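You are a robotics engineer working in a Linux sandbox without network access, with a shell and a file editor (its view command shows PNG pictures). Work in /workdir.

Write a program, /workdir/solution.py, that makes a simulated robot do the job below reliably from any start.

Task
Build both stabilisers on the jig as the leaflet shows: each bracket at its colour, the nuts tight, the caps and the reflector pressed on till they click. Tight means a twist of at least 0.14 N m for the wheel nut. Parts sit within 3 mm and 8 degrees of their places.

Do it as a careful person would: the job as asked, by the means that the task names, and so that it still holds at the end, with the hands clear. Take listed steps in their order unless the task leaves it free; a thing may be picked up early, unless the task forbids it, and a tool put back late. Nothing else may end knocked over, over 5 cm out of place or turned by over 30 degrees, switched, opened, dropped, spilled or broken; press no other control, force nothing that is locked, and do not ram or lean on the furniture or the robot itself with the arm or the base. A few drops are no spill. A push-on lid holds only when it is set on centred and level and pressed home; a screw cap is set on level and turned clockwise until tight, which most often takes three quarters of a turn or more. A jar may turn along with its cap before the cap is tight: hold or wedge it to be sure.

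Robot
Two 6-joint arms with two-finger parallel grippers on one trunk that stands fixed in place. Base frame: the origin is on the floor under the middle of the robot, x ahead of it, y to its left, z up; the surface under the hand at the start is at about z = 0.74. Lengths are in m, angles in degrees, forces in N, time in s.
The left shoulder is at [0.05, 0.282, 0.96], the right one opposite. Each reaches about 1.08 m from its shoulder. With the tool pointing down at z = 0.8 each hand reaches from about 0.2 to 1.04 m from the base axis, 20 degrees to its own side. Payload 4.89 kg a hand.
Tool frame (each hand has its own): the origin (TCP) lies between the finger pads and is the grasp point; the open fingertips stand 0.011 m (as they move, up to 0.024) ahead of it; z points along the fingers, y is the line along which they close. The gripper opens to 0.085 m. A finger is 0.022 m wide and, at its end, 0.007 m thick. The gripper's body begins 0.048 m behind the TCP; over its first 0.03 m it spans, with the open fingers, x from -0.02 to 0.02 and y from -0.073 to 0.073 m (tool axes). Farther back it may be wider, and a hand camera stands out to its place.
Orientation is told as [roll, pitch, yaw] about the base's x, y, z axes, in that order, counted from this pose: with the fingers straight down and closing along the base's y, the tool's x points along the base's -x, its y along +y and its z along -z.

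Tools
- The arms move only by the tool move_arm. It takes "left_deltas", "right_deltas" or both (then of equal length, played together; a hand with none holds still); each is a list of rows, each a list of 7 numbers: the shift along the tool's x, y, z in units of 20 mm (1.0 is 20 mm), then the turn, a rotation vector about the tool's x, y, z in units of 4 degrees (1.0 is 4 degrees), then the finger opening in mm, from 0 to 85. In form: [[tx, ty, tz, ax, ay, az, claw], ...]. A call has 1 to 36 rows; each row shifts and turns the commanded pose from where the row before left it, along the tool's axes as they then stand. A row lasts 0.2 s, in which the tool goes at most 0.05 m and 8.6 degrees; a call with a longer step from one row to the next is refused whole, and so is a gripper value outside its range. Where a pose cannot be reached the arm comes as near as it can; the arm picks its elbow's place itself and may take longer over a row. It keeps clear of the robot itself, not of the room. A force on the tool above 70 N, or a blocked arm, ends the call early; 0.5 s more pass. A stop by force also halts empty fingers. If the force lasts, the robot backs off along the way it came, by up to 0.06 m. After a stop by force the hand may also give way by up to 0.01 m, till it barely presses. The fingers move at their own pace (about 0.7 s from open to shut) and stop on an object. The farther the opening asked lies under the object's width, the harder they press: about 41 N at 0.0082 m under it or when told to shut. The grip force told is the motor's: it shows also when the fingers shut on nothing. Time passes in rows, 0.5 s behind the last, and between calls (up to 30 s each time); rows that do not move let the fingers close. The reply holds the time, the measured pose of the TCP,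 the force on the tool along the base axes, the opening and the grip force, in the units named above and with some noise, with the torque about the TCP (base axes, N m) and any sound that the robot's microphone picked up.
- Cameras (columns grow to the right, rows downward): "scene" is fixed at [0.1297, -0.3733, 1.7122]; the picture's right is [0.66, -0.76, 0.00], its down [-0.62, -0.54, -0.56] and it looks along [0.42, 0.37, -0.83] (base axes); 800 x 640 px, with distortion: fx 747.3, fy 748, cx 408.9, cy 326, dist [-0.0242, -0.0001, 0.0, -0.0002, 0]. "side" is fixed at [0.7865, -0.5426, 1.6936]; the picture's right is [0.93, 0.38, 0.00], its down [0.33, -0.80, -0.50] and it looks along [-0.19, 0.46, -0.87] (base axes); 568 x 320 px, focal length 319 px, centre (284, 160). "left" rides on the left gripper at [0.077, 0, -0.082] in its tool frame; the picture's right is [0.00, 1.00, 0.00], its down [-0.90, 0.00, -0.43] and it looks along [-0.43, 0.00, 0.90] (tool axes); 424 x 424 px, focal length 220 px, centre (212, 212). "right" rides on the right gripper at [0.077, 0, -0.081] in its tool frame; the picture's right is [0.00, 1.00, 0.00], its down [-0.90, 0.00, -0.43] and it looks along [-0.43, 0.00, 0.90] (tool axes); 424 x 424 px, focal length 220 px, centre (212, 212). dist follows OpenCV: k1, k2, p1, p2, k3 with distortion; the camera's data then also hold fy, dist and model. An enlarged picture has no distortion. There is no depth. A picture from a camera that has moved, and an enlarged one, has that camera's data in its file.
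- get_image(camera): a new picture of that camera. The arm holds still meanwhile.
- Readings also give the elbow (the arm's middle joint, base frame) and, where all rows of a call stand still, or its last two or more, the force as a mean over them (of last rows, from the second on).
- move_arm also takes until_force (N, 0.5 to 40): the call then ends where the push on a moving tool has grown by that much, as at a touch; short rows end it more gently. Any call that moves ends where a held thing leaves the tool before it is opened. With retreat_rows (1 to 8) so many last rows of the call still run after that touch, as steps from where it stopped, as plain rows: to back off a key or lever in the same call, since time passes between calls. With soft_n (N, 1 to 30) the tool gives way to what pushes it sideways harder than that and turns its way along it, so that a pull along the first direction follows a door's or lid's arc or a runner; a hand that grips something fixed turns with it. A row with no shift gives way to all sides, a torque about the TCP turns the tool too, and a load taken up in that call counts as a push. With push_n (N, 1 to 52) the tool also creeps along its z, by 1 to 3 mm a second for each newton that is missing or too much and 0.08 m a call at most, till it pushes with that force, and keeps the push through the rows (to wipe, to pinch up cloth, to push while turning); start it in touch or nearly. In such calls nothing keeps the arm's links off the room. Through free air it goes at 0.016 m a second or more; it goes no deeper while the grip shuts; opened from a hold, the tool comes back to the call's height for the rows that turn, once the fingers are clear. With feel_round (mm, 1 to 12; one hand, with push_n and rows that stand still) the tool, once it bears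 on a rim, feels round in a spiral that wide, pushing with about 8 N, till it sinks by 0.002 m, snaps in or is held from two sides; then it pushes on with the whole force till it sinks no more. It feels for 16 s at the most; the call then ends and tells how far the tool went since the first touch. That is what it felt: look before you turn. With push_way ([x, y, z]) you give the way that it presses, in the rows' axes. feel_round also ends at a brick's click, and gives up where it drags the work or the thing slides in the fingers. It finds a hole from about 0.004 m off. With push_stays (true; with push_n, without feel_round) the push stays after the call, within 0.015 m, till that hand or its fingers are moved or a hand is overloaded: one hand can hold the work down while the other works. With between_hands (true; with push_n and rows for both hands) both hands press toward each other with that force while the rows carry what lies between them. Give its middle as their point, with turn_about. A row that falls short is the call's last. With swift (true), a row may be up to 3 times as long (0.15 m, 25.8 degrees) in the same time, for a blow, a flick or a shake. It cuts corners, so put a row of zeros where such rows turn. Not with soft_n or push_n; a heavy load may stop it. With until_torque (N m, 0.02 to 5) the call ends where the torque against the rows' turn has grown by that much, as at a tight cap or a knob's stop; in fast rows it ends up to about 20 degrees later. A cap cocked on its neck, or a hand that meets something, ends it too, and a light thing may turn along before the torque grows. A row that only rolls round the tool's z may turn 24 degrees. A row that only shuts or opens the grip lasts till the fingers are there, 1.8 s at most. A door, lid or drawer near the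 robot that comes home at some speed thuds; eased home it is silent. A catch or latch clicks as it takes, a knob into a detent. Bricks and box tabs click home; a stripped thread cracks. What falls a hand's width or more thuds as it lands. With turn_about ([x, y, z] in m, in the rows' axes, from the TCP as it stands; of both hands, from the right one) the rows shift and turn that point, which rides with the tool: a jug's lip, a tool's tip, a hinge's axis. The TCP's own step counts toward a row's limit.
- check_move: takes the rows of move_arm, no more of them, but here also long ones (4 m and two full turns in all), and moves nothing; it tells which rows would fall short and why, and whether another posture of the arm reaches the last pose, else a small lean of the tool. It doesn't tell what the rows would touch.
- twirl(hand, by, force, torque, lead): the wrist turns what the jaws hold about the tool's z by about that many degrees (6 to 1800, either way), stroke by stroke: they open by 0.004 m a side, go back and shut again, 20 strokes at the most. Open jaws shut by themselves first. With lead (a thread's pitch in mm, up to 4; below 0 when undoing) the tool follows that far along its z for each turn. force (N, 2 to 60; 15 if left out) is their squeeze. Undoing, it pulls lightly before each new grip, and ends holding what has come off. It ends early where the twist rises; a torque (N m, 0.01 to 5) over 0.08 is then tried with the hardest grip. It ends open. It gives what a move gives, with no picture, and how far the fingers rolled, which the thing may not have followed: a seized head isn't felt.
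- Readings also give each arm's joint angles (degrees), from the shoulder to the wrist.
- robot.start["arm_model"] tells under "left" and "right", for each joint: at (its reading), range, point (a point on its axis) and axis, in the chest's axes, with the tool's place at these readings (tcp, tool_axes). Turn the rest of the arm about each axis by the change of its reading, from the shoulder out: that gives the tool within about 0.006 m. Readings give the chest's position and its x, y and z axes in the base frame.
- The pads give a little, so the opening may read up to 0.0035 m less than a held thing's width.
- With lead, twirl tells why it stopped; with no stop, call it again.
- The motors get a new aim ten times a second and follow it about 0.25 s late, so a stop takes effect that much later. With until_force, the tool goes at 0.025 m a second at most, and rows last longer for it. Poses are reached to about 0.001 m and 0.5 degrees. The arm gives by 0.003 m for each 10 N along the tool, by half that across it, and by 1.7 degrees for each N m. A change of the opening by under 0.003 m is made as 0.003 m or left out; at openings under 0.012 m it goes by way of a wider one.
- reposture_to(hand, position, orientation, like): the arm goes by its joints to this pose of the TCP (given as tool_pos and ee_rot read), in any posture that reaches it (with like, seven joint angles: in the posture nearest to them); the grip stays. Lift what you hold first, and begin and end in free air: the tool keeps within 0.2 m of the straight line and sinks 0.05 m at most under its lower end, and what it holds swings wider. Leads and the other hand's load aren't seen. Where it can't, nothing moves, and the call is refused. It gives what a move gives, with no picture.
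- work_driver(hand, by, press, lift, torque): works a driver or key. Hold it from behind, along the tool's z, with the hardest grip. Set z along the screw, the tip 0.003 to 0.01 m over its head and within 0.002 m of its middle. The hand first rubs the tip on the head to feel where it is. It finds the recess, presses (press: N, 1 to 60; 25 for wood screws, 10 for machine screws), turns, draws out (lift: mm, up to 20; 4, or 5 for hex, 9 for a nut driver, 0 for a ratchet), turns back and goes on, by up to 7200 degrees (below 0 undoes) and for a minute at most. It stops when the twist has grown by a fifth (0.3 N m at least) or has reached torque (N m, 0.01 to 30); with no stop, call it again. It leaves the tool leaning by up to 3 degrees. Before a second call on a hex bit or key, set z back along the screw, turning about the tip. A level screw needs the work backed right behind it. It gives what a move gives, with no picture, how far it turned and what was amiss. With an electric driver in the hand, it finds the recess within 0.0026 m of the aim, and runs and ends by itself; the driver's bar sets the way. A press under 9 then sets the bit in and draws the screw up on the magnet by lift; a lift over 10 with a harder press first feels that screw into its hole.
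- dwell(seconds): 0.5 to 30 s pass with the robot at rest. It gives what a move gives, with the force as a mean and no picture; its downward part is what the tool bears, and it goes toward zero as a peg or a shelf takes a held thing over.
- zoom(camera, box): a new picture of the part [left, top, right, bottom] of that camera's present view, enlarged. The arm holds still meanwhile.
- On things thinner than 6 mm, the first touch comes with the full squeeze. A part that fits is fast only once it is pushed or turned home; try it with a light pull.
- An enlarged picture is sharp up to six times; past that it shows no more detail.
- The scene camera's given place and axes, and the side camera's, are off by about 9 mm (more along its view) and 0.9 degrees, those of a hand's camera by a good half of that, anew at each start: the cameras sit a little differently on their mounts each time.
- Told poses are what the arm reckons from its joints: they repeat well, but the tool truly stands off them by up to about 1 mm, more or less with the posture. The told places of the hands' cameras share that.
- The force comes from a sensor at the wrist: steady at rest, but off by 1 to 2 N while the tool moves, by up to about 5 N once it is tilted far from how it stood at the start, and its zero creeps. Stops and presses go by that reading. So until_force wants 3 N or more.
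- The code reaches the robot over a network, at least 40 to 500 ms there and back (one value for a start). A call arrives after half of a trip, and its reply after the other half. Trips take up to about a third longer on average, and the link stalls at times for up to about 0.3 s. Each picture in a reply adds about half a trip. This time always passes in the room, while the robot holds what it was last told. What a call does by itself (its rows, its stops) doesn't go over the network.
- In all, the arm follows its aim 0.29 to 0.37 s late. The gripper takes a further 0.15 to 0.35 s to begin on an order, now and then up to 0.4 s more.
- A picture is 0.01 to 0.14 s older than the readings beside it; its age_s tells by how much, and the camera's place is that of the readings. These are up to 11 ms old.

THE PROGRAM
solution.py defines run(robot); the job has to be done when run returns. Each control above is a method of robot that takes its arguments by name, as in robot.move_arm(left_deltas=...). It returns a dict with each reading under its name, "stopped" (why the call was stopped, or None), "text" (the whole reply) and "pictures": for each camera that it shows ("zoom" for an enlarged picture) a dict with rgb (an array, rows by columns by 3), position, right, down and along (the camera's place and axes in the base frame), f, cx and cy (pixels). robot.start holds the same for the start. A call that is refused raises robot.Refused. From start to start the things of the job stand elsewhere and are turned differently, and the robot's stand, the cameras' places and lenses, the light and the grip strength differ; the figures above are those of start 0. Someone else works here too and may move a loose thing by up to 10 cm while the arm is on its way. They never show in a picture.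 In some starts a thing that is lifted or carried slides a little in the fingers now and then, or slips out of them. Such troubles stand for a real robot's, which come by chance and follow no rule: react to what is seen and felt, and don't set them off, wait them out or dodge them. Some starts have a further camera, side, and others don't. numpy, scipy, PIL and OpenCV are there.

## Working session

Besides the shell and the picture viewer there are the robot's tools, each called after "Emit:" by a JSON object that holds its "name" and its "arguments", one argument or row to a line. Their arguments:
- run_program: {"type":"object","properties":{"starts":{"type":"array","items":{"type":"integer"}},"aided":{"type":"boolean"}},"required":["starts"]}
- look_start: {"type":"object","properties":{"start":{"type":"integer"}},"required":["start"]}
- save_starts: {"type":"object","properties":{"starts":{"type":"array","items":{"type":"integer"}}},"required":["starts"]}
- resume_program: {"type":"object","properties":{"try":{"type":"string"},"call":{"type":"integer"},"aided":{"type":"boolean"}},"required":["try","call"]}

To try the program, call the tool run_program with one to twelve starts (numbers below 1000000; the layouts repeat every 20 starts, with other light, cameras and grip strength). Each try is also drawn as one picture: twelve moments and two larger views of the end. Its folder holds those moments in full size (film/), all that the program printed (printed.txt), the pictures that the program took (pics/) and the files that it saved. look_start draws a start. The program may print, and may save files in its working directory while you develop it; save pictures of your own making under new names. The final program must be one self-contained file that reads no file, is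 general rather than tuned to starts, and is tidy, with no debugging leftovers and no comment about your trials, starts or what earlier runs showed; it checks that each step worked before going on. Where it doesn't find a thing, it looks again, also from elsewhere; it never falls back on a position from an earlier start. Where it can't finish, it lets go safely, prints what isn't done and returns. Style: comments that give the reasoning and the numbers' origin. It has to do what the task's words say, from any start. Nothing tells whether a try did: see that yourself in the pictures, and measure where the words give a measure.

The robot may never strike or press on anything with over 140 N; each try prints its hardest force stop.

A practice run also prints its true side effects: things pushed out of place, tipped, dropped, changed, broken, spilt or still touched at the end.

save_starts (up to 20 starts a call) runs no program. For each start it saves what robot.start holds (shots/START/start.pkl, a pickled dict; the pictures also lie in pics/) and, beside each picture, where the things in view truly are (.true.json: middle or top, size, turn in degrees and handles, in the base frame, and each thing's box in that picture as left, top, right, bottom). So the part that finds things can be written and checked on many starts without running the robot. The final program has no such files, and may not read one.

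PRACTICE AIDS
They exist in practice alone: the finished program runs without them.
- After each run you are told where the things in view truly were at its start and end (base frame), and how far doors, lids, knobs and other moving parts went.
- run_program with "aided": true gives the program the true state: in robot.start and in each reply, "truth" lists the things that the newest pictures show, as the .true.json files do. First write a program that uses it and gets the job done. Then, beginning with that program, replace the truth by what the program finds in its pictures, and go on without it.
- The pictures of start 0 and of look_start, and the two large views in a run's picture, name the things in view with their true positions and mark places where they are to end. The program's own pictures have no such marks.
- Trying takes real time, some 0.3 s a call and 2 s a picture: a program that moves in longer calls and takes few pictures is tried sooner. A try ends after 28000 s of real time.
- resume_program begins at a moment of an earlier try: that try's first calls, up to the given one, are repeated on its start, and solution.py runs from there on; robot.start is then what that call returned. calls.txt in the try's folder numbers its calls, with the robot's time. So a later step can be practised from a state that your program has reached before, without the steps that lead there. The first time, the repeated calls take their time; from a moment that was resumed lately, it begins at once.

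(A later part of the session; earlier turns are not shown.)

```bash
cd /workdir && cat src/a_head.py src/b_geom.py src/c_shapes.py
```

```text
"""Build both stabilisers on the jig, in the order of the leaflet.

Every thing on the bench has a model of a few boxes and tubes.  The same model serves to measure
its pose (its edges are fitted to enlarged hand-camera pictures), to tell what it hides, and to keep
the gripper clear of it.  Each step looks, grips, measures the part in the fingers, sets it on by
feel, and looks again to check.  Lengths are in mm, angles in degrees, poses are 4 x 4 matrices in
the base frame.
"""
import functools
import itertools
from collections import namedtuple

import cv2
import numpy as np
from scipy.optimize import least_squares
from scipy.spatial.transform import Rotation


# ------------------------------------------------------------------------------------ geometry

X, Y, Z = np.eye(3)


def vec(*values):
    return np.array(values, float)


def unit(v):
    return v / np.maximum(np.linalg.norm(v, axis=-1, keepdims=True), 1e-12)


def rot(axis, degrees=1.0):
    """Rotation by the vector axis * degrees."""
    return Rotation.from_rotvec(np.asarray(axis, float) * degrees, degrees=True).as_matrix()


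def rotvec(R):
    return Rotation.from_matrix(R).as_rotvec(degrees=True)


def pose(p=(0, 0, 0), R=np.eye(3)):
    T = np.eye(4)
    T[:3, :3], T[:3, 3] = R, p
    return T


def flat_pose(x, y, z, yaw=0.0):
    return pose((x, y, z), rot(Z, yaw))


def inv(T):
    return pose(-T[:3, :3].T @ T[:3, 3], T[:3, :3].T)


def apply(T, points):
    return np.asarray(points, float) @ T[:3, :3].T + T[:3, 3]


def shifted(T, by):
    return pose(T[:3, 3] + by, T[:3, :3])


def turned(T, R, about):
    """T turned by R (base axes) about a point."""
    return pose(about + R @ (T[:3, 3] - about), R @ T[:3, :3])


def angle(a, b):
    return np.degrees(np.arccos(np.clip(unit(a) @ unit(b), -1, 1)))


def aligning(a, b):
    """The least rotation that takes direction a to direction b."""
    axis = np.cross(a, b)
    if np.linalg.norm(axis) < 1e-9:
        axis = np.cross(a, X if abs(a[0]) < 0.9 else Y)
    return rot(unit(axis), angle(a, b))


def heading(v):
    return np.degrees(np.arctan2(v[1], v[0]))


def way(degrees):
    return vec(np.cos(np.radians(degrees)), np.sin(np.radians(degrees)), 0)


def wrap(degrees, period=360.0):
    return (degrees + period / 2) % period - period / 2


def apart(a, b):
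    """Distance seen from above."""
    return np.linalg.norm(np.asarray(a)[..., :2] - np.asarray(b)[..., :2], axis=-1)


def slab(origin, ray, low, high):
    """Ray parameters between which one coordinate lies in low..high."""
    ray = np.where(np.abs(ray) < 1e-9, 1e-9, ray)
    a, b = (low - origin) / ray, (high - origin) / ray
    return np.minimum(a, b), np.maximum(a, b)


def centres(count):
    """The middles of so many equal parts of -1..1."""
    return (2 * np.arange(count) + 1) / count - 1


SKIN = 0.25  # solids are thinned by this much as screens, so that they don't hide their own edges


class Box:
    def __init__(self, x, y, z, frame=np.eye(4), colour=None):
        low, high = np.sort(np.array([x, y, z], float), axis=1).T
        self.frame, self.half, self.colour = frame @ pose((low + high) / 2), (high - low) / 2, colour
        self.back = inv(self.frame)

    def distance(self, points):
        d = np.abs(apply(self.back, points)) - self.half
        return np.linalg.norm(np.maximum(d, 0), axis=-1) + np.minimum(d.max(axis=-1), 0)

    def hides(self, points, eye, skin):
        p = apply(self.back, points)
        near, far = slab(p, apply(self.back, eye) - p, skin - self.half, self.half - skin)
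        return np.maximum(near.max(axis=1), 0) < np.minimum(far.min(axis=1), 1)

    def corners(self):
        return apply(self.frame, np.array(list(itertools.product((-1, 1), repeat=3))) * self.half)

    def wires(self):
        c = self.corners()
        return [line(c[i], c[i | bit]) for bit in (1, 2, 4) for i in range(8) if not i & bit]

    def skin_points(self, step):
        axes = [np.linspace(-h, h, int(np.ceil(2 * h / step)) + 1) for h in self.half]
        grid = np.stack(np.meshgrid(*axes), axis=-1).reshape(-1, 3)
        return apply(self.frame, grid[(np.abs(grid) > self.half - 1e-6).any(axis=1)])

    def patches(self, step):
        """Rows of middle, and normal times area, that tile the surface."""
        counts, rows = np.maximum(np.round(2 * self.half / step), 1), []
        for face, sign in itertools.product(range(3), (1, -1)):
            axes = [[sign * h] if i == face else h * centres(n) for i, (h, n) in enumerate(zip(self.half, counts))]
            grid = apply(self.frame, np.stack(np.meshgrid(*axes), axis=-1).reshape(-1, 3))
            area = 4 * np.prod(np.delete(self.half, face)) / len(grid)
            rows.append(np.hstack([grid, np.tile(sign * area * self.frame[:3, face], (len(grid), 1))]))
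        return np.vstack(rows)


class Tube:
    """A hollow or (bore 0) solid cylinder along z; sizes are radii."""

    def __init__(self, bore, radius, z0, z1, at=(0, 0), colour=None):
        self.bore, self.radius, self.z0, self.z1, self.at, self.colour = bore, radius, z0, z1, vec(*at, 0), colour

    def distance(self, points):
        p = points - self.at
        r = np.hypot(p[..., 0], p[..., 1])
        dr = np.maximum(r - self.radius, self.bore - r) if self.bore else r - self.radius
        dz = np.maximum(p[..., 2] - self.z1, self.z0 - p[..., 2])
        return np.hypot(np.maximum(dr, 0), np.maximum(dz, 0)) + np.minimum(np.maximum(dr, dz), 0)

    def hides(self, points, eye, skin):
        p, ray = points - self.at, eye - points
        a, b = (ray[:, :2] ** 2).sum(axis=1) + 1e-9, (p[:, :2] * ray[:, :2]).sum(axis=1)

        def within(radius):
            root = np.sqrt(np.maximum(b * b - a * ((p[:, :2] ** 2).sum(axis=1) - radius ** 2), 0))
            return (-b - root) / a, (-b + root) / a

        (t0, t1), (s0, s1) = within(self.radius - skin), slab(p[:, 2], ray[:, 2], self.z0 + skin, self.z1 - skin)
        t0, t1 = np.maximum(np.maximum(t0, s0), 0), np.minimum(np.minimum(t1, s1), 1)
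        if not self.bore:
            return t0 < t1
        h0, h1 = within(self.bore + skin)
        return (t0 < t1) & ((t0 < h0) | (t1 > h1))

    def corners(self):
        r = self.radius
        return self.at + np.array(list(itertools.product((-r, r), (-r, r), (self.z0, self.z1))))

    def skin_points(self, step):
        heights = np.linspace(self.z0, self.z1, int(np.ceil((self.z1 - self.z0) / step)) + 1)
        count = max(8, int(2 * np.pi * self.radius / step))
        rings = [circle(self.radius, z, self.at[:2], count) for z in heights]
        return np.vstack(rings + [circle(self.bore + 0.5, z, self.at[:2], 8) for z in (self.z0, self.z1)])[:, :3]

    def patches(self, step):
        """As for a box.  A deep bore counts as filled, since one sees its wall."""
        length, rows = self.z1 - self.z0, []
        bore = self.bore if length < 2 * self.bore else 0

        def ring(radius, z, width, normal):
            points = circle(radius, z, count=max(5, round(2 * np.pi * radius / step)))[:, :3]
            normals = unit(points * (1, 1, 0)) if normal is None else np.tile(normal, (len(points), 1))
            rows.append(np.hstack([points + self.at, normals * 2 * np.pi * radius * width / len(points)]))

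        count = max(1, round(length / step))
        for z in self.z0 + length * (1 + centres(count)) / 2:
            ring(self.radius, z, length / count, None)
        count = max(1, round((self.radius - bore) / step))
        for radius in bore + (self.radius - bore) * (1 + centres(count)) / 2:
            ring(radius, self.z0, (self.radius - bore) / count, -Z)
            ring(radius, self.z1, (self.radius - bore) / count, Z)
        return np.vstack(rows)


def line(a, b, step=2.0):
    """Samples of an edge: rows of point and tangent."""
    a, b = np.asarray(a, float), np.asarray(b, float)
    count = max(2, round(np.linalg.norm(b - a) / step))
    points = a + np.outer((np.arange(count) + 0.5) / count, b - a)
    return np.hstack([points, np.tile(unit(b - a), (count, 1))])


def outline(corners, step=2.0):
    return np.vstack([line(a, b, step) for a, b in zip(corners, np.roll(corners, -1, axis=0))])


def rectangle(x, y, z, step=2.0):
    return outline([(x[0], y[0], z), (x[1], y[0], z), (x[1], y[1], z), (x[0], y[1], z)], step)


def circle(radius, z, at=(0, 0), count=40, arc=(0, 360)):
    t = np.radians(arc[0] + (np.arange(count) + 0.5) / count * (arc[1] - arc[0]))
    c, s = np.cos(t), np.sin(t)
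    return np.column_stack([at[0] + radius * c, at[1] + radius * s, z + 0 * t, -s, c, 0 * t])


class Shape:
    """Solids, sharp edges, barrels (radius, z0, z1) whose outline depends on the viewpoint, and a
    backdrop: solids that stand for what is seen right beside it."""

    def __init__(self, solids, edges=(), barrels=(), backdrop=()):
        self.solids, self.barrels, self.backdrop = solids, barrels, backdrop
        self.edges = np.vstack([np.zeros((0, 6)), *edges])
        corners = np.vstack([s.corners() for s in solids])
        self.middle = (corners.min(axis=0) + corners.max(axis=0)) / 2
        self.extent = np.ptp(corners, axis=0)
        self.radius = np.linalg.norm(self.extent) / 2

    def skin(self):
        return np.vstack([s.skin_points(np.clip(self.radius / 8, 3, 6)) for s in self.solids])

    def paint(self):
        """Some 400 patches on the coloured faces, and their colours."""
        painted = [s for s in (*self.solids, *self.backdrop) if s.colour]
        step = np.sqrt(sum(np.linalg.norm(s.patches(50)[:, 3:], axis=1).sum() for s in painted) / 400)
        patches, colours = [], []
        for solid in painted:
            rows = solid.patches(step)
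            outside = rows[:, :3] + 0.1 * unit(rows[:, 3:])
            patches.append(rows[np.min([s.distance(outside) for s in self.solids], axis=0) > 0])
            colours += [solid.colour] * len(patches[-1])
        return np.vstack(patches), colours

    def edges_from(self, eye):
        edges, reach = [self.edges], np.hypot(eye[0], eye[1])
        for radius, z0, z1 in self.barrels:
            if reach > radius:
                for side in (-1, 1):
                    foot = radius * way(heading(eye) + side * np.degrees(np.arccos(radius / reach)))
                    edges.append(line(foot + z0 * Z, foot + z1 * Z, 1.5))
        return np.vstack(edges)


class Body:
    """A shape at a pose."""

    def __init__(self, kind, T, shape=None):
        self.kind, self.T, self.shape = kind, T, shape or SHAPES[kind]
        self.score = 0.0

    @property
    def middle(self):
        return apply(self.T, self.shape.middle)

    @property
    def axis(self):
        return self.T[:3, 2]

    def outline(self):
        """A few points around it, to frame a picture."""
        return apply(self.T, self.shape.skin[::7])

    def at(self, T):
        return Body(self.kind, T, self.shape)

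    def distance(self, points):
        local = apply(inv(self.T), points)
        return np.min([s.distance(local) for s in self.shape.solids], axis=0)

    def hides(self, points, eye, skin=SKIN):
        rays, to_middle = unit(points - eye), self.middle - eye
        hidden = np.linalg.norm(np.cross(rays, to_middle), axis=1) < self.shape.radius + abs(skin)
        if hidden.any():
            back = inv(self.T)
            local, local_eye = apply(back, points[hidden]), apply(back, eye)
            hidden[hidden] = np.any([s.hides(local, local_eye, skin) for s in self.shape.solids], axis=0)
        return hidden


# ------------------------------------------------------------------------------------ the things on the bench
# All sizes were measured in enlarged pictures from several sides.  A part's z axis points up when it
# is mounted, and its origin lies on that axis in its lowest face unless said otherwise.

TABLE = 740.0
BOLT_LENGTH, BOLT_HEAD, SHANK = 70.0, 6.4, 5.0
STATION_Y = 75.0  # the two pockets lie this far to either side of the jig's origin
BLOCK_TOP, POCKET_FLOOR = 55.0, 48.4  # over the table
PLATE, STEP_DOWN = 4.0, 40.0  # thickness of a bracket, and how much lower its foot lies
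REFLECTOR_X = -110.0  # the small hole in the red bracket's foot


def ring_shape(bore, radius, height, colour):
    edges = [circle(r, z) for r in (bore, radius) for z in (0, height)]
    return Shape([Tube(bore, radius, 0, height, colour=colour)], edges, [(radius, 0.5, height - 0.5)] if height > 5 else [])


def hex_corners(z):
    return [17 / np.sqrt(3) * way(a) + z * Z for a in range(0, 360, 60)]


def hex_edges(z0, z1):
    return [outline(hex_corners(z0), 1.5), outline(hex_corners(z1), 1.5), *map(line, hex_corners(z0), hex_corners(z1))]


def bolt_shape():
    """Three crossed boxes make the head, with its corners on the x axis."""
    head = [Box((-4.9, 4.9), (-8.5, 8.5), (0, BOLT_HEAD), flat_pose(0, 0, 0, a)) for a in (0, 60, 120)]
    tip = BOLT_LENGTH - 1.4  # the chamfer begins here
    solids = [*head, Tube(0, 8.5, 0, BOLT_HEAD, colour="dark"), Tube(0, 4.9, 0, tip, colour="dark"), Tube(0, 3.6, 0, BOLT_LENGTH)]
    return Shape(solids, [*hex_edges(0, BOLT_HEAD), circle(4.85, tip)], [(4.85, BOLT_HEAD + 1, tip - 1)])


def nut_shape():
    walls = [Box((-4.9, 4.9), (5.4, 8.5), (0, 10), flat_pose(0, 0, 0, a)) for a in range(0, 360, 60)]
    return Shape([Tube(5.4, 8.5, 0, 10, colour="light"), *walls], [*hex_edges(0, 10), *(circle(5.5, z, count=30) for z in (0, 10))])


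def wheel_shape():
    solids = [Tube(7.8, 16, 0, 30, colour="light"), Tube(7.8, 20, 0, 22, colour="light"), Tube(20, 46, 8, 14),
              Tube(45.7, 51, 0, 21, colour="light"), Tube(51, 57, 0, 21, colour="dark"), Tube(51, 62.3, 4, 16.6, colour="dark")]
    edges = [circle(7.8, 30), circle(16, 30, count=60), circle(7.8, 0), circle(20, 0, count=60)]
    for face, tread in ((21, 16.6), (0, 4)):
        edges += [circle(51, face, count=120), circle(45.7, face, count=60), circle(62.2, tread, count=90)]
    return Shape(solids, edges, [(16, 23, 29)])


def cap_shape():
    solids = [Tube(16, 19.5, 0, 21, colour="pink"), Tube(0, 18, 20, 24.5, colour="pink"), Tube(0, 10, 24, 27, colour="pink")]
    return Shape(solids, [circle(18.05, 24.5, count=60), circle(19.45, 0, count=60), circle(16.1, 0, count=60)], [(19.5, 1, 21)])


def reflector_shape():
    """Origin under the disc, where the stem begins."""
    return Shape([Tube(0, 15.9, 0, 4.8, colour="dark"), Tube(0, 14.9, 4, 8.9, colour="red"), Tube(0, 3.6, -7, 0, colour="dark")],
                 [circle(15.9, 0.2, count=50), circle(14.95, 5, count=50), circle(14.85, 8.9, count=50), circle(3.5, -6.9, count=12)],
                 [(16, 0.5, 4.5), (15, 5.5, 8.5), (3.6, -6, -1)])


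SLOPE = pose((-90.6, 0, PLATE - STEP_DOWN), rot(Y, -45))  # on the bracket's upper face, x up the slope


def bracket_shape(colour):
    """Origin under the bolt hole; the foot lies towards -x."""
    top, foot, across, band = PLATE, PLATE - STEP_DOWN, (-13, 13), (10.2, 46.8)
    solids = [Box((-50.6, 16), across, (0, top), colour="light"), Box((-158, -90.6), across, (foot - PLATE, foot), colour="light")]
    solids += [Box(x, across, (-PLATE, 0), SLOPE, c) for x, c in (((0, band[0]), "light"), (band, colour), ((band[1], 56.6), "light"))]
    side = [(16, top), (-50.6, top), (-90.6, foot), (-158, foot)]
    under = [(16, 0), (-48.9, 0), (-88.9, foot - PLATE), (-158, foot - PLATE)]
    edges = [outline([(x, 13, z) for x, z in face] + [(x, -13, z) for x, z in face[::-1]], 3) for face in (side, under)]
    for down in (0, PLATE):
        edges += [circle(5.55, top - down, count=30), circle(5, foot - down, (-147, 0), 12, (90, 270)),
                  circle(5, foot - down, (-136.2, 0), 12, (-90, 90))]
        edges += [line(apply(SLOPE, (x, -13, -down)), apply(SLOPE, (x, 13, -down)), 1.5) for x in band]
        edges += [circle(4, foot - down, (REFLECTOR_X, 0), 20)] if colour == "red" else []
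    return Shape(solids, edges)


def surround(x, y, colour):
    """Strips of the table around a rectangle."""
    (x0, x1), (y0, y1) = sorted(x), sorted(y)
    strips = [((x0 - 16, x0), y), ((x1, x1 + 16), y), (x, (y0 - 16, y0)), (x, (y1, y1 + 16))]
    return [Box(*strip, (-1, 0), colour=colour) for strip in strips]


def stand_shape():
    """The wooden rest of a bracket; origin on the table under the bolt hole of a bracket that lies on it."""
    block = Box((-41, -7), (-9, 9), (8, 48), colour="pale")
    x, y = (-162, -2), (-20, 20)
    return Shape([Box(x, y, (0, 8), colour="pale"), block], [rectangle(x, y, 8, 3), *block.wires()], backdrop=surround(x, y, "table"))


def jig_shape():
    """Origin on the table midway between the pockets, x away from the rails."""
    solids, edges = [Box((-165, 28), (-119, 119), (0, 8), colour="pale")], [rectangle((-165, 28), (-119, 119), 8, 6)]
    blue = functools.partial(Box, colour="blue")
    for side, label in ((1, "green"), (-1, "red")):
        y, top = side * STATION_Y, BLOCK_TOP
        width = (y - 21, y + 21)
        solids += [blue((-40, 22), width, (8, POCKET_FLOOR)), blue((-40, -10.6), width, (8, top)), blue((10.6, 22), width, (8, top)),
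                   Box((-150, -110), (19 * side, 49 * side), (7, 8.1), colour=label)]
        edges += [rectangle((-40, 22), width, top), rectangle((-40, 22), width, 8), rectangle((-150, -110), (19 * side, 49 * side), 8)]
        edges += [line((x, y - 8.8, top), (x, y + 8.8, top), 1) for x in (-10.6, 10.6)]
        for s in (1, -1):
            solids += [Box((-10.6, 10.6), (y + 8.8 * s, y + 21 * s), (8, top - 1.5)),
                       blue((-10.6, 10.6), (y + 10.3 * s, y + 21 * s), (8, top)),
                       Box((-40, -20), (y + 13.5 * s, y + 21 * s), (top, top + 4)),
                       blue((-40, -20), (y + 15.6 * s, y + 21 * s), (top, top + 6))]
            edges += [rectangle((-40, -20), (y + 15.6 * s, y + 21 * s), top + 6), line((-10, y + 10.3 * s, top), (10, y + 10.3 * s, top))]
            edges += [line((x, y + 21 * s, 8), (x, y + 21 * s, top)) for x in (-40, 22)]
        for x in (-151, -95.5):  # the rails under the bracket's foot
            solids.append(blue((x - 4, x + 4), (y - 18.5, y + 18.5), (8, 15)))
            edges.append(rectangle((x - 4, x + 4), (y - 18.5, y + 18.5), 13))
        solids += [Tube(0, 6, 8, 12, (x, 109 * side), "dark") for x in (-153, 16)]  # screw heads
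    return Shape(solids, edges)


BOARD_PLACES = {"bolt": [(0, 0, 10)], "washer": [(100, 0, 18), (0, 52, 18)], "nut": [(50, 52, 18)]}


def board_shape(side):
    """Origin on the table under the bolt's socket; x runs outwards, and y is mirrored on the right."""
    x, y = (-23, 174), (-25 * side, 77 * side)
    pegs = [Tube(10.5, 14.5, 10, 16), Tube(0, 4, 10, 16, (50, 0)), Tube(0, 4, 10, 16, (150, 0))]
    for px, py, top in BOARD_PLACES["washer"] + BOARD_PLACES["nut"]:
        pegs += [Tube(0, 7.5, 10, top, (px, py * side)), Tube(0, 4, top, 24, (px, py * side))]
    if side < 0:
        pegs.append(Tube(4.2, 8.5, 10, 16, (150, -52)))  # a socket for the reflector's stem
    edges = [circle(r, peg.z1, peg.at[:2], round(3 * r)) for peg in pegs for r in (peg.bore, peg.radius) if r]
    solids = [Box(x, y, (0, 10), colour="pale"), Tube(0, 10.5, 9, 10.1, colour="dark"), *pegs]
    return Shape(solids, [rectangle(x, y, 10, 3), *edges], backdrop=surround(x, y, "table"))


def leaflet_shape():
    """An A3 sheet that leans back from a foot plate; origin in the middle of its lower edge."""
    lean, width = pose(R=rot(Y, 27)), (-210, 210)
    solids = [Box((0, 4), width, (0, 60), lean, "light"), Box((0, 4), width, (60, 297), lean), Box((2, 190), width, (0, 3)),
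              Box((100, 190), (-150, 150), (0, 160))]
    edges = [line((0, -210, 0.5), (0, 210, 0.5), 5), *(line((0, y, 0), apply(lean, (0, y, 80)), 3) for y in width)]
    return Shape(solids, edges, backdrop=surround((0, 190), width, "wood"))


SHAPES = {
    "bolt": bolt_shape(), "nut": nut_shape(), "wheel": wheel_shape(), "cap": cap_shape(), "reflector": reflector_shape(),
    "washer": ring_shape(5.9, 14, 2, "light"), "spacer": ring_shape(6, 9.9, 12, "dark"), "bush": ring_shape(5.4, 7.45, 31, "brass"),
    "green bracket": bracket_shape("green"), "red bracket": bracket_shape("red"), "stand": stand_shape(),
    "jig": jig_shape(), "board": board_shape(1), "mirrored board": board_shape(-1), "leaflet": leaflet_shape(),
}
SHAPES["bolt head"] = Shape(SHAPES["bolt"].solids, [outline(hex_corners(BOLT_HEAD), 0.4)])


# ------------------------------------------------------------------------------------ the gripper

PAD_HALF, PAD_LENGTH, PAD_THICK = 11.0, 37.5, 7.7

# What the hand's camera sees of the wide open pads: the dark inner face's outline, and the light flank.
PAD_EDGES = np.vstack([line(vec(*a) * (1, s, 1), vec(*b) * (1, s, 1), step) for s in (1, -1) for a, b, step in [
    ((-11, 42.5, -24), (-11, 42.5, 4), 1), ((-5, 42.5, 11), (5, 42.5, 11), 0.5), ((11, 43.95, -24), (11, 43.95, 4), 1),
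    ((11, 50.45, -24), (11, 50.45, 4), 1), ((11, 44.6, -26.4), (11, 49.6, -26.4), 0.3)]])
SHAPES["pads"] = Shape([Box((-9, 9), (45 * s, 48 * s), (-24, 8)) for s in (1, -1)], [PAD_EDGES])


def fingertip(opening):
    """How far the fingertips stand ahead of the TCP: the links are 57.5 long, 37 out and 44 ahead when open."""
    return 11 - 44 + np.sqrt(57.5 ** 2 - (37 - (85.4 - opening) / 2) ** 2)


def link(a, b, half_width, half_thick):
    """A box between two points (y, z) of the plane in which the fingers close."""
    a, b = vec(0, *a), vec(0, *b)
    return Box((-half_width, half_width), (-half_thick, half_thick), (-half_thick, np.linalg.norm(b - a) + half_thick),
               pose(a, aligning(Z, b - a)))


@functools.lru_cache(None)
def gripper_shape(opening, whole=True):
    """Pads, their backing, the links and the palm; the whole also has the wrist, a plug and the camera."""
    tip, y = fingertip(opening), opening / 2
    swing = np.arctan2(37, 44) - np.arctan2(y - 5.7, tip + 33)
    knuckle = (30.6 + 31.8 * np.cos(swing - 0.13), -83.5 + 31.8 * np.sin(swing - 0.13))
    solids = [Box((-PAD_HALF, PAD_HALF), (s * y, s * (y + PAD_THICK)), (tip - PAD_LENGTH, tip)) for s in (1, -1)]
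    solids += [Box((-7.5, 7.5), (s * (y + PAD_THICK), s * (y + 13)), (tip - PAD_LENGTH, tip - 6.5)) for s in (1, -1)]
    for s in (1, -1):
        solids += [link((s * (y + 7.5), tip - 44.5), (s * (y + 25.5), tip - 51), 13.5, 6.5),
                   link((s * (y + 7.5), tip - 44.5), (s * 13.2, -77.5), 19.5, 6),
                   link((s * (y + 25.5), tip - 51), (s * knuckle[0], knuckle[1]), 13.5, 6.5)]
    solids += [Box((-16, 16), (-30, 30), (-70, -48)), Box((-20, 20), (-40, 40), (-100, -62))]
    if whole:
        solids += [Tube(0, 39, -240, -95), Box((-56, -30), (-14, 14), (-128, -86)), Box((30, 100), (-14, 14), (-128, -82))]
    return Shape(solids)
```

```bash
cd /workdir && cat src/f_arm.py src/g_plan.py
```

```text
# ------------------------------------------------------------------------------------ an arm and its camera

DOWN = np.diag([-1.0, 1.0, -1.0])  # the tool's axes at roll, pitch and yaw 0
ROW_SHIFT, ROW_TURN, MAX_ROWS = 46.0, 8.2, 36  # a row may go 50 mm and 8.6 degrees
CROSSING = 330.0  # how far a hand may go over to the other arm's side, which waits 280 mm further out
STICKING = np.repeat([0.6, 0.3], 3)  # the joints stick: the tool stands about this far off its aim (mm, degrees)


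class Trouble(Exception):
    """A step went wrong; it calls for a new look and another go."""


def tool_pose(p, yaw=0.0, z_axis=-Z):
    return pose(p, aligning(-Z, z_axis) @ rot(Z, yaw) @ DOWN)


class Arm:
    def __init__(self, robot, name):
        self.robot, self.name, self.side = robot, name, 1 if name == "left" else -1
        self.heard = ""
        self.read(robot.start)
        self.aim, self.doubt, self.claw = self.T, np.diag(STICKING ** 2) / 4, round(min(self.opening, 85.0))
        self.part, self.width = None, 0.0  # what it holds
        self.gripped = self.in_hand = None  # that part's pose in the tool frame, at first and as last seen
        self.lens = View.of(robot.start["pictures"][name])
        self.mount, self.correction, self.wood = inv(self.T) @ self.lens.told, np.eye(4), None
        # Link lengths of this six-joint arm, from the joint axes that the robot tells.
        model, chest = robot.start["arm_model"][name], 1000 * vec(*robot.start["chest position"])
        points, axes = 1000 * np.array(model["point"]) + chest, np.array(model["axis"])
        tcp = 1000 * vec(*model["tcp"]) + chest
        self.shoulder, self.roll_limit = points[0], model["range"][6][1]
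        self.hand_length = np.linalg.norm(np.cross(points[5] - tcp, axes[5]))
        wrist = tcp - self.hand_length * self.T[:3, 2]
        self.offset = (wrist - self.shoulder) @ axes[1]
        self.knuckle = np.linalg.norm(np.cross(wrist - points[4], axes[4]))
        self.span = sum(np.linalg.norm(np.cross(points[j] - points[i], axes[1])) for i, j in ((1, 3), (3, 4)))

    def read(self, reply):
        roll_pitch_yaw = Rotation.from_euler("xyz", reply[f"{self.name}_ee_rot"], degrees=True)
        self.T = pose(1000 * vec(*reply[f"{self.name}_tool_pos"]), roll_pitch_yaw.as_matrix() @ DOWN)
        self.force, self.squeeze = vec(*reply[f"{self.name}_wrist_force"]), reply[f"{self.name}_finger_force"]
        self.opening, self.reply = 1000 * reply[f"{self.name}_grip_width"], reply
        self.heard += str(reply.get("heard", ""))

    # Kinematics

    def bearing(self, wrist):
        """Heading of the plane in which the arm bends."""
        d = wrist - self.shoulder
        return heading(d) - np.degrees(np.arcsin(np.clip(self.offset / np.hypot(d[0], d[1]), -1, 1)))

    def joints(self, T):
        """For a tool pose: the wrist's middle, the fifth axis, and the axis about which the arm bends."""
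        wrist = T[:3, 3] - self.hand_length * T[:3, 2]
        across = way(self.bearing(wrist) + 90)
        return wrist, unit(np.cross(T[:3, 2], across)), across

    def posture(self, T):
        """For a tool pose: mm of reach to spare, and how far the hand is rolled from its middle position."""
        wrist, fifth, across = self.joints(T)
        stretch = np.linalg.norm(np.cross(wrist - self.knuckle * fifth - self.shoulder, across))
        return min(self.span - stretch, stretch - 190), np.degrees(np.arctan2(-fifth @ T[:3, 1], -fifth @ T[:3, 0]))

    def reaches(self, T, spare=3.0):
        left, roll = self.posture(T)
        return left > spare and abs(roll) < self.roll_limit - 5 and self.side * T[1, 3] > -CROSSING

    def strain(self, T):
        """Cost of a pose: a stretched arm is less exact, and a long roll takes time."""
        left, roll = self.posture(T)
        return (roll / 140) ** 2 + max(0, 1 - left / 50)

    def drawn_in(self, T):
        """The pose, pulled towards the shoulder as far as it takes to reach it."""
        for _ in range(40):
            if self.posture(T)[0] > 6 or apart(T[:3, 3], self.shoulder) < 500:
                break
            T = shifted(T, 8 * way(heading(self.shoulder - T[:3, 3])))
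        return T

    def links(self, T):
        """Balls (x, y, z, radius) that hold the wrist joints; the forearm only rises from there."""
        wrist, fifth, across = self.joints(T)
        knuckle = wrist - self.knuckle * fifth
        return np.insert([wrist + 25 * fifth, wrist, knuckle, knuckle - self.offset * across], 3, 62, axis=1)

    def between(self, A, B, step=ROW_SHIFT):
        """Poses one row apart from A to B.  The hand turns the way that the last joint allows."""
        ends = []
        for T in (A, B):
            lean = aligning(-Z, T[:3, 2])
            expected = self.bearing(T[:3, 3] - self.hand_length * T[:3, 2]) + self.posture(T)[1]
            ends.append([*T[:3, 3], *rotvec(lean), expected + wrap(heading(lean.T @ T[:3, 1]) - 90 - expected)])
        count = max(1, int(np.ceil(np.linalg.norm(B[:3, 3] - A[:3, 3]) / step)))
        while True:
            poses = [pose(e[:3], rot(e[3:6]) @ rot(Z, e[6]) @ DOWN) for e in np.linspace(*ends, count + 1)]
            turn = max(np.linalg.norm(rotvec(a[:3, :3].T @ b[:3, :3])) for a, b in zip(poses, poses[1:]))
            if turn <= ROW_TURN:
                return poses[1:]
            count = max(count + 1, int(count * min(turn / ROW_TURN, 10)))

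    # Motion

    def play(self, poses, claw=None, **options):
        """Run through poses, one row each.  Returns why the arm was stopped, or None."""
        self.claw = self.claw if claw is None else float(np.clip(claw, 0, 85))
        for first in range(0, len(poses), MAX_ROWS):
            rows, before = [], self.aim
            for T in poses[first:first + MAX_ROWS]:
                step, self.aim = inv(self.aim) @ T, T
                rows.append([*map(float, step[:3, 3] / 20), *map(float, rotvec(step[:3, :3]) / 4), self.claw])
            try:
                self.read(self.robot.move_arm(**{f"{self.name}_deltas": rows}, **options))
            except self.robot.Refused as refusal:
                self.aim = before
                raise Trouble(f"a move was refused: {refusal}")
            self.track(before, cut_short=self.reply["stopped"] or "push_n" in options)
            if self.part and self.dropped():
                raise Trouble(f"the {self.part.kind} slipped out of the fingers")
            if self.reply["stopped"]:
                break
        return self.reply["stopped"]

    def track(self, before, cut_short):
        """Follow the commanded pose, from which rows count but which is not told, with a Kalman filter.

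        A third of a degree of doubt about its turn makes 3 mm over half a metre."""
        spread, shift = np.eye(6), self.aim[:3, 3] - before[:3, 3]
        spread[:3, 3:] = np.radians(np.cross(np.eye(3), shift).T)
        doubt = spread @ self.doubt @ spread.T + np.diag(STICKING / 10) ** 2
        miss = np.concatenate([self.T[:3, 3] - self.aim[:3, 3], rotvec(self.T[:3, :3] @ self.aim[:3, :3].T)])
        if np.linalg.norm(miss[3:]) > 2 or np.linalg.norm(miss[:3]) > 6 and not cut_short:
            doubt += 1e4 * np.eye(6)
        elif cut_short:  # it then lies somewhere along the way
            doubt[:3, :3] += 1e4 * np.outer(unit(miss[:3]), unit(miss[:3])) + 0.1 * np.eye(3)
        gain = doubt @ np.linalg.inv(doubt + np.diag(STICKING * max(1, np.linalg.norm(self.force) / 3)) ** 2)
        self.doubt, miss = doubt - gain @ doubt, gain @ miss
        self.aim = pose(self.aim[:3, 3] + miss[:3], rot(miss[3:]) @ self.aim[:3, :3])

    def twirl(self, **options):
        self.read(self.robot.twirl(hand=self.name, **options))
        self.aim, self.doubt, self.claw = self.T, np.diag(STICKING ** 2), self.opening

    def clicked(self):
        """Whether a part has been heard to snap home, and not to pop off since."""
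        return max(self.heard.rfind("snap"), self.heard.rfind("click")) > self.heard.rfind("pop")

    def dropped(self):
        return self.opening < self.width - 3.5 or self.squeeze < 5

    def move(self, T, step=ROW_SHIFT, claw=None, **options):
        return self.play(self.between(self.aim, T, step), claw, **options)

    def feel(self, legs, force=5.0):
        """Go along legs of (shift, mm per row) until a touch.  A stop acts 0.25 s late, hence the short rows."""
        poses = [self.aim]
        for shift, step in legs:
            poses += self.between(poses[-1], shifted(poses[-1], shift), step)
        return self.play(poses[1:], until_force=force)

    def settle(self, T, within=0.2):
        """Bring the tool, as read, onto a pose: the joints stick, so the aim has to lead them a little."""
        for _ in range(3):
            miss = T[:3, 3] - self.T[:3, 3]
            if np.hypot(miss[0], miss[1]) < within:
                break
            self.play([shifted(self.aim, np.clip(miss, -1.5, 1.5))], until_force=8)

    def grip(self, claw):
        self.play([self.aim], claw)

    # Pictures

    def fingers(self, T):
        return Body("gripper", T, gripper_shape(round(self.opening), whole=False))

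    def load(self, T):
        """What the hand holds, if anything, with the tool at T."""
        return [self.part.at(T @ self.in_hand)] if self.part else []

    def preview(self, T):
        """The view that the camera would have with the tool at T."""
        view = View(T @ self.mount @ self.correction, self.lens.f, self.lens.centre, self.lens.size)
        view.screens = [self.fingers(T), *self.load(T)]
        return view

    def zoom(self, box):
        view = View.of(self.robot.zoom(camera=self.name, box=[float(b) for b in box])["pictures"]["zoom"])
        self.T = view.told @ inv(self.mount)  # newer than the last reading, after which the arm still settled
        view.T, view.screens, view.arm = view.told @ self.correction, [self.fingers(self.T), *self.load(self.T)], self
        return view

    def picture(self, points=None, margin=0.0):
        """A picture of everything in view, or enlarged (six times at most) to show points with a margin in mm."""
        view, size = self.preview(self.T), self.lens.size
        if points is None:
            return self.zoom([0, 0, *size])
        pixels = view.project(points)
        half = np.ptp(pixels, axis=0).max() / 2 + margin * view.scale(points.mean(axis=0))
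        half = np.clip(half, size.min() / 12, size.min() / 2)
        middle = np.clip((pixels.min(axis=0) + pixels.max(axis=0)) / 2, half, size - half)
        return self.zoom(np.clip([*(middle - half), *(middle + half)], 0, np.tile(size, 2)))

    def panorama(self):
        """The two thirds of the view that the fingers leave free, put together from six threefold enlargements."""
        whole, (width, height) = self.picture(), self.lens.size.astype(int)
        rgb = cv2.resize(whole.rgb, None, fx=3, fy=3)[:2 * height]
        for row, column in itertools.product(range(2), range(3)):
            tile = self.zoom(vec(column * width, row * height, (column + 1) * width, (row + 1) * height) / 3).rgb
            place = rgb[row * height:(row + 1) * height, column * width:(column + 1) * width]
            place[:] = np.clip(tile * (place.mean(axis=(0, 1)) / tile.mean(axis=(0, 1))), 0, 255)  # each has its own exposure
        view = View(whole.T, 3 * whole.f, 3 * whole.centre, vec(3 * width, 2 * height), rgb)
        view.told, view.screens, view.arm = whole.told, whole.screens, self
        return view

    def find_pads(self):
        """Pose of the wide open pads in the camera's frame.  The camera may be 15 mm off its told place."""
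        pads, fits = Body("pads", self.T), []
        views = [self.picture(apply(self.T, PAD_EDGES[side * PAD_EDGES[:, 1] > 0, :3]), 14) for side in (1, -1)]
        for view in views:
            view.T, view.screens = view.told, []
        for guess in itertools.product(range(-12, 13, 4), range(-8, 9, 4), range(-15, 16, 6)):
            fits.append(pads.at(self.T @ pose(guess)))
        fits = sorted(fits, key=lambda body: -agreement(body, views, slack=1.2))[:12]
        best = max((refine(body, views, (6, 6, 6, 0.4, 0.4, 0.4), prior=self.T) for body in fits), key=lambda body: body.score)
        if best.score < 0.5:
            raise Trouble("can't make out the finger pads")
        return inv(views[0].told) @ best.T


def matched_rays(views):
    """For pairs of views, the rays (camera axes) to bits of texture that both show."""
    sift, features, pairs = cv2.SIFT_create(1500, contrastThreshold=0.012), [], []
    for view in views:
        keys, descriptors = sift.detectAndCompute(cv2.cvtColor(view.rgb, cv2.COLOR_RGB2GRAY), None)
        features.append((np.array([k.pt for k in keys]) - 0.25, descriptors))  # SIFT's doubling shifts by 1/4 pixel
    for i, j in itertools.combinations(range(len(views)), 2):
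        a, b, (pa, da), (pb, db) = views[i], views[j], features[i], features[j]
        if min(len(pa), len(pb)) > 10 and 20 < np.linalg.norm(a.eye - b.eye) < 350:
            matches = [m for m, other in cv2.BFMatcher().knnMatch(da, db, k=2) if m.distance < 0.75 * other.distance]
            ra, rb = a.rays(pa[[m.queryIdx for m in matches]]), b.rays(pb[[m.trainIdx for m in matches]])
            # Rays that miss widely are wrong matches, and parallel ones lie on the fingers.
            normals = np.cross(ra, rb)
            keep = (np.abs(normals @ unit(b.eye - a.eye)) < 0.025) & (np.linalg.norm(normals, axis=1) > 0.1)
            pairs.append((i, ra[keep] @ a.T[:3, :3], j, rb[keep] @ b.T[:3, :3]))
    return pairs


def calibrate(arms, pads, views):
    """Find how each hand's camera sits off its told place.

    The pads fix its position.  Its turn follows from this: rays to the same bit of texture must meet,
    and most meet on the table.  Each picture may be off by a little more, as the told poses are."""
    pairs = matched_rays(views)

    def placed(turns):
        turns = turns.reshape(-1, 3)
        corrections = {arm: pose(inv(arm.mount)[:3, 3] - rot(t) @ seen[:3, 3], rot(t)) for arm, seen, t in zip(arms, pads, turns)}
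        return corrections, [view.told @ corrections[view.arm] @ pose(R=rot(t)) for view, t in zip(views, turns[len(arms):])]

    def misses(turns):
        """In mm on the table: across the line between the cameras, and along it."""
        poses, out = placed(turns)[1], []
        for i, ra, j, rb in pairs:
            (A, ra), (B, rb) = ((T[:3, 3], rays @ T[:3, :3].T) for T, rays in ((poses[i], ra), (poses[j], rb)))
            landed = [eye + rays * (TABLE - eye[2]) / rays[:, 2:] for eye, rays in ((A, ra), (B, rb))]
            out.append(np.column_stack([400 * np.cross(ra, rb) @ unit(B - A), (landed[0] - landed[1]) @ unit(B - A)]))
        return np.vstack(out)

    turns, stiffness = np.zeros(3 * (len(arms) + len(views))), np.repeat([0.3] * len(arms) + [12.0] * len(views), 3)
    for slack, on_table in (2.0, 0), (0.6, 0), (0.6, 2.5), (0.4, 1.5):
        for _ in range(3):
            miss = misses(turns)
            weight = ((np.abs(miss) < (np.inf, on_table)) / (1 + (miss / slack) ** 2) ** 2).ravel()
            J = np.array([(misses(turns + 1e-3 * e) - miss).ravel() * 1e3 for e in np.eye(len(turns))])
            turns = turns - np.linalg.solve(J * weight @ J.T + np.diag(stiffness ** 2), J * weight @ miss.ravel() + stiffness ** 2 * turns)
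    corrections, poses = placed(turns)
    for view, T in zip(views, poses):
        view.T, view.arm.correction = T, corrections[view.arm]


# ------------------------------------------------------------------------------------ keeping clear, and ways to hold a part

@functools.lru_cache(None)
def gripper_points(opening):
    """Rows of x, y, z on the gripper and the gap to keep there: wider where the samples are coarser."""
    steps_and_gaps = [(2.5, 0)] * 2 + [(4, 0)] * 2 + [(7, 2)] * 6 + [(12, 7)] * 5
    return np.vstack([np.insert(solid.skin_points(step), 3, gap, axis=1)
                      for solid, (step, gap) in zip(gripper_shape(opening).solids, steps_and_gaps)])


def hand_points(arm, T, opening):
    points = gripper_points(round(opening))
    return np.vstack([np.column_stack([apply(T, points[:, :3]), points[:, 3]]), arm.links(T)])


def body_points(body):
    return np.insert(apply(body.T, body.shape.skin), 3, 0, axis=1)


def clearance(points, bodies, enough):
    """The least gap between points and bodies or the table, exact up to `enough`."""
    least = (points[:, 2] - points[:, 3]).min() - TABLE
    for body in bodies:
        near = points[np.linalg.norm(points[:, :3] - body.middle, axis=1) < body.shape.radius + enough + points[:, 3]]
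        if len(near):
            local = apply(inv(body.T), near[:, :3])
            keep = (np.abs(local - body.shape.middle) < body.shape.extent / 2 + enough + near[:, 3:]).all(axis=1)
            if keep.any():
                least = min(least, *((s.distance(local[keep]) - near[keep, 3]).min() for s in body.shape.solids))
    return min(least, enough)


def crowding(points, up, bodies):
    """Cost of bringing points down along `up` to where they are, or None if they would touch.

    They may end just over what is under them, as the way down is guarded by force."""
    if clearance(points, bodies, 0.3) < 0.3:
        return None
    least = 3.0
    for rise in (3, 9, 20, 40):
        least = min(least, clearance(points + vec(*(rise * up), 0), bodies, 3.0))
        if least < 0.5:
            return None
    return 0.5 * (3 - least) ** 2


# A place to pinch a part: the width there, the ends of the line of contact, the point to aim at, the
# ways in which the fingers may close, and how far the fingertips pass that point, best first.
Pinch = namedtuple("Pinch", "width ends point closings depths")
# A tool pose for a pinch, with the way back up from it.
Hold = namedtuple("Hold", "cost T width up")


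def round_pinch(width, z0, z1, z, depths, step=15):
    return Pinch(width, (z0 * Z, z1 * Z), z * Z, [way(a) for a in range(30, 390, step)], depths)


def bracket_pinches():
    ends = apply(SLOPE, [(0, 0, -2), (56, 0, -2)])
    points, normal = [ends[0] + share * (ends[1] - ends[0]) for share in (0.52, 0.4, 0.7)], SLOPE[:3, 2]
    by_faces = Pinch(PLATE, (points[0] - 13 * Y, points[0] + 13 * Y), points[0], [normal, -normal], (8, 4))  # when on its side
    return [Pinch(26, ends, point, [Y, -Y], (13, 9, 6)) for point in points] + [by_faces]


PINCHES = {
    "bolt": [round_pinch(9.8, 8, 68, 52, (10, 4.5, 3))], "nut": [round_pinch(17, 0, 10, 5, (3.5, 2), step=60)],
    "spacer": [round_pinch(20, 0, 12, 6, (8.5, 4.5, 3, 1))], "washer": [round_pinch(28, 0, 2, 1, (4, 2.5, 0.7))],
    "bush": [round_pinch(15, 0, 31, 19, (6.3, 4, 0, -4))], "wheel": [round_pinch(32, 22, 30, 26, (3.4, 2.4))],
    "cap": [round_pinch(39, 0, 21, 12, (8, 5, 2))], "reflector": [round_pinch(32, 0, 5, 2.5, (7.5, 6, 4.5, 3))],
    "green bracket": bracket_pinches(), "red bracket": bracket_pinches(),
}
# The turns about its axis that leave a part as it was; any turn does for those not listed.
SYMMETRY = {"bolt": range(0, 360, 60), "green bracket": [0], "red bracket": [0]}


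def holds(part):
    """All ways to pinch a part from above, with a cost that grows as the grip gets shallower."""
    for rank, pinch in enumerate(PINCHES[part.kind]):
        centre, contact = apply(part.T, pinch.point), apply(part.T, np.linspace(*pinch.ends, 25))
        length = np.linalg.norm(contact[-1] - contact[0])
        for y in np.array(pinch.closings) @ part.T[:3, :3].T:
            if abs(y[2]) > 0.55:
                continue
            down = unit(y[2] * y - Z)
            side = np.cross(y, down)
            square = np.degrees(np.arctan2(-part.axis @ side, -part.axis @ down))  # the pitch along the part's axis
            pitches = [p for p in (0, 10, -10, 20, -20, 30, -30, 45, -45) if abs(p - square) > 4]
            for pitch in pitches + ([square] if abs(square) < 50 else []):
                R, p = rot(y, pitch) @ np.column_stack([side, y, down]), np.radians(pitch)
                # A leaning pad gets deeper with its lower corner than with the middle of its end.
                for corner in (0, 0.45, 0.85) if abs(pitch) > 5 else (0, 0.5, -0.5):
                    across = corner * PAD_HALF * np.cos(p) * (1 if pitch >= 0 else -1)
                    for shallow, depth in enumerate(pinch.depths):
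                        tip = centre + across * side + (depth - PAD_HALF * abs(np.sin(p))) * down
                        on_pad = (contact - tip) @ R
                        touching = length * np.mean((np.abs(on_pad[:, 0]) < PAD_HALF - 0.5) & (on_pad[:, 2] < -0.2))
                        if touching > min(3.5, 0.6 * length):
                            cost = 0.5 * rank + 0.4 * shallow + abs(corner) + 3 * max(0, 1 - touching / min(length, 12))
                            cost += (pitch / 45) ** 2 + 4 * y[2] ** 2
                            yield Hold(cost, pose(tip - fingertip(pinch.width) * R[:, 2], R), pinch.width, -down)


REVERSIBLE = ("spacer", "washer", "bush", "nut")  # alike at both ends


def hover(part, hold):
    """The pose from which the fingers go down on a part, their tips 15 mm over it."""
    tips = apply(hold.T, fingertip(hold.width) * Z)
    near = part.outline()[apart(part.outline(), tips) < 45]
    return shifted(hold.T, hold.up * (max(near[:, 2].max() - tips[2], 5) + 15))


Plan = namedtuple("Plan", "cost arm part hold opening")


def plan_pick(part, arms, others, failed, wish, onward):
    """The cheapest way to take a part, or None.  Tool poses like those that have failed cost more.

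    wish(in_hand) is a quick cost of the part's pose in the tool frame, onward(arm, in_hand, width) a
    slow one for what comes after the pick; either may be None for impossible."""
    others = [b for b in others if np.linalg.norm(b.middle - part.middle) < b.shape.radius + 450]
    options, best, later = [], None, {}
    for variant in [part, turned_over(part)] if part.kind in REVERSIBLE else [part]:
        for hold in holds(variant):
            wished = wish(inv(hold.T) @ variant.T)
            if wished is not None:
                alike = sum(apart(T[:3, 3], hold.T[:3, 3]) < 15 and abs(T[:3, 1] @ hold.T[:3, 1]) > 0.8 for T in failed)
                options.append((hold.cost + wished + 1.5 * alike, variant, hold))
    for cost, variant, hold in sorted(options, key=lambda option: option[0]):
        for arm, arm_cost in arms.items():
            total = cost + arm_cost + arm.strain(hold.T)
            if best and total >= best.cost or not (arm.reaches(hold.T) and arm.reaches(hover(variant, hold), 0)):
                continue
            in_hand = inv(hold.T) @ variant.T
            # Holds that differ only by a turn about a round part's axis end alike.
            key = arm.name, *np.round(in_hand[:3, 2:] if part.kind not in SYMMETRY else in_hand, 1).ravel()
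            if key not in later:
                later[key] = onward(arm, in_hand, hold.width)
            if later[key] is None or clearance(hand_points(arm, hold.T, hold.width), others, 0.3) < 0.3:
                continue
            for play, play_cost in ((10, 0), (5, 1)):
                opening = hold.width + play
                crowd = crowding(hand_points(arm, hold.T, opening), hold.up, others)
                if crowd is not None and clearance(hand_points(arm, hold.T, opening), [part], 0.3) >= 0.3:
                    plan = Plan(total + later[key] + crowd + play_cost, arm, variant, hold, opening)
                    best = plan if not best or plan.cost < best.cost else best
                    if crowd < 1:
                        break
        if best and cost > best.cost:
            break
    return best


def way_up(T):
    """Upwards, as nearly as the plane of the pads allows."""
    return unit(Z - T[2, 1] * T[:3, 1])


RELEASE = 6.0  # the fingers open this much to let go


def plan_place(arm, kind, in_hand, width, seat, rise, others, drop):
    """Cost and tool pose for lowering a held part by `rise` onto a seat, or None.

    Where the fingers land on something first, the part may be let go by `drop` over its seat."""
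    poses = [seat @ flat_pose(0, 0, 0, turn) @ inv(in_hand) for turn in SYMMETRY.get(kind, range(0, 360, 15))]
    best = None
    for cost, T in sorted(((arm.strain(T), T) for T in poses), key=lambda option: option[0]):
        if best and cost >= best[0]:
            break
        if abs(T[2, 1]) < 0.6 and arm.reaches(T) and arm.reaches(shifted(T, rise * Z), 0):
            crowd = crowding(np.vstack([hand_points(arm, shifted(T, drop * Z), width + play) for play in (0, RELEASE)]), Z, others)
            if crowd is not None and (not best or cost + crowd < best[0]):
                best = cost + crowd, T
    return best


def toppling(lean):
    """Cost of letting a part go at a lean.  The bolt, which falls over most easily, does so from 19 degrees."""
    return lean / 8 + 4 * ramp(lean, 10, 16)


def plan_rest(arm, kind, in_hand, width, spot, others):
    """Cost and tool pose for setting a held part down at a spot, as nearly upright as the hand can lean; or None."""
    options, shape = [], SHAPES[kind]
    posture = rot(Y, 19) if "bracket" in kind else np.eye(3)  # off its stand a bracket rests on heel and nose
    for yaw in range(0, 360, 30):
        R = rot(Z, yaw) @ posture @ in_hand[:3, :3].T
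        lean, back = angle(R[:, 2], -Z), rotvec(aligning(R[:, 2], -Z))
        for left in sorted({max(lean - allowed, 0) for allowed in (55, 45, 37, 28, 15, 0)}):
            part = Body(kind, pose(R=rot(unit(back), left) @ R) @ in_hand, shape)
            lowest = apply(part.T, shape.skin)[:, 2].min()
            T = shifted(part.T, vec(*(spot - part.middle)[:2], TABLE - lowest)) @ inv(in_hand)
            drop = max(TABLE + 0.5 - apply(T, gripper_points(round(width))[:, :3])[:, 2].min(), 0)  # the fingers may land first
            if drop < 10:
                options.append((toppling(left) + drop / 3 + arm.strain(T), shifted(T, drop * Z)))
    for cost, T in sorted(options, key=lambda option: option[0]):
        if arm.reaches(T) and arm.reaches(shifted(T, 30 * Z), 0):
            if crowding(hand_points(arm, T, width + RELEASE), Z, others) is not None:
                return cost, T
    return None
```

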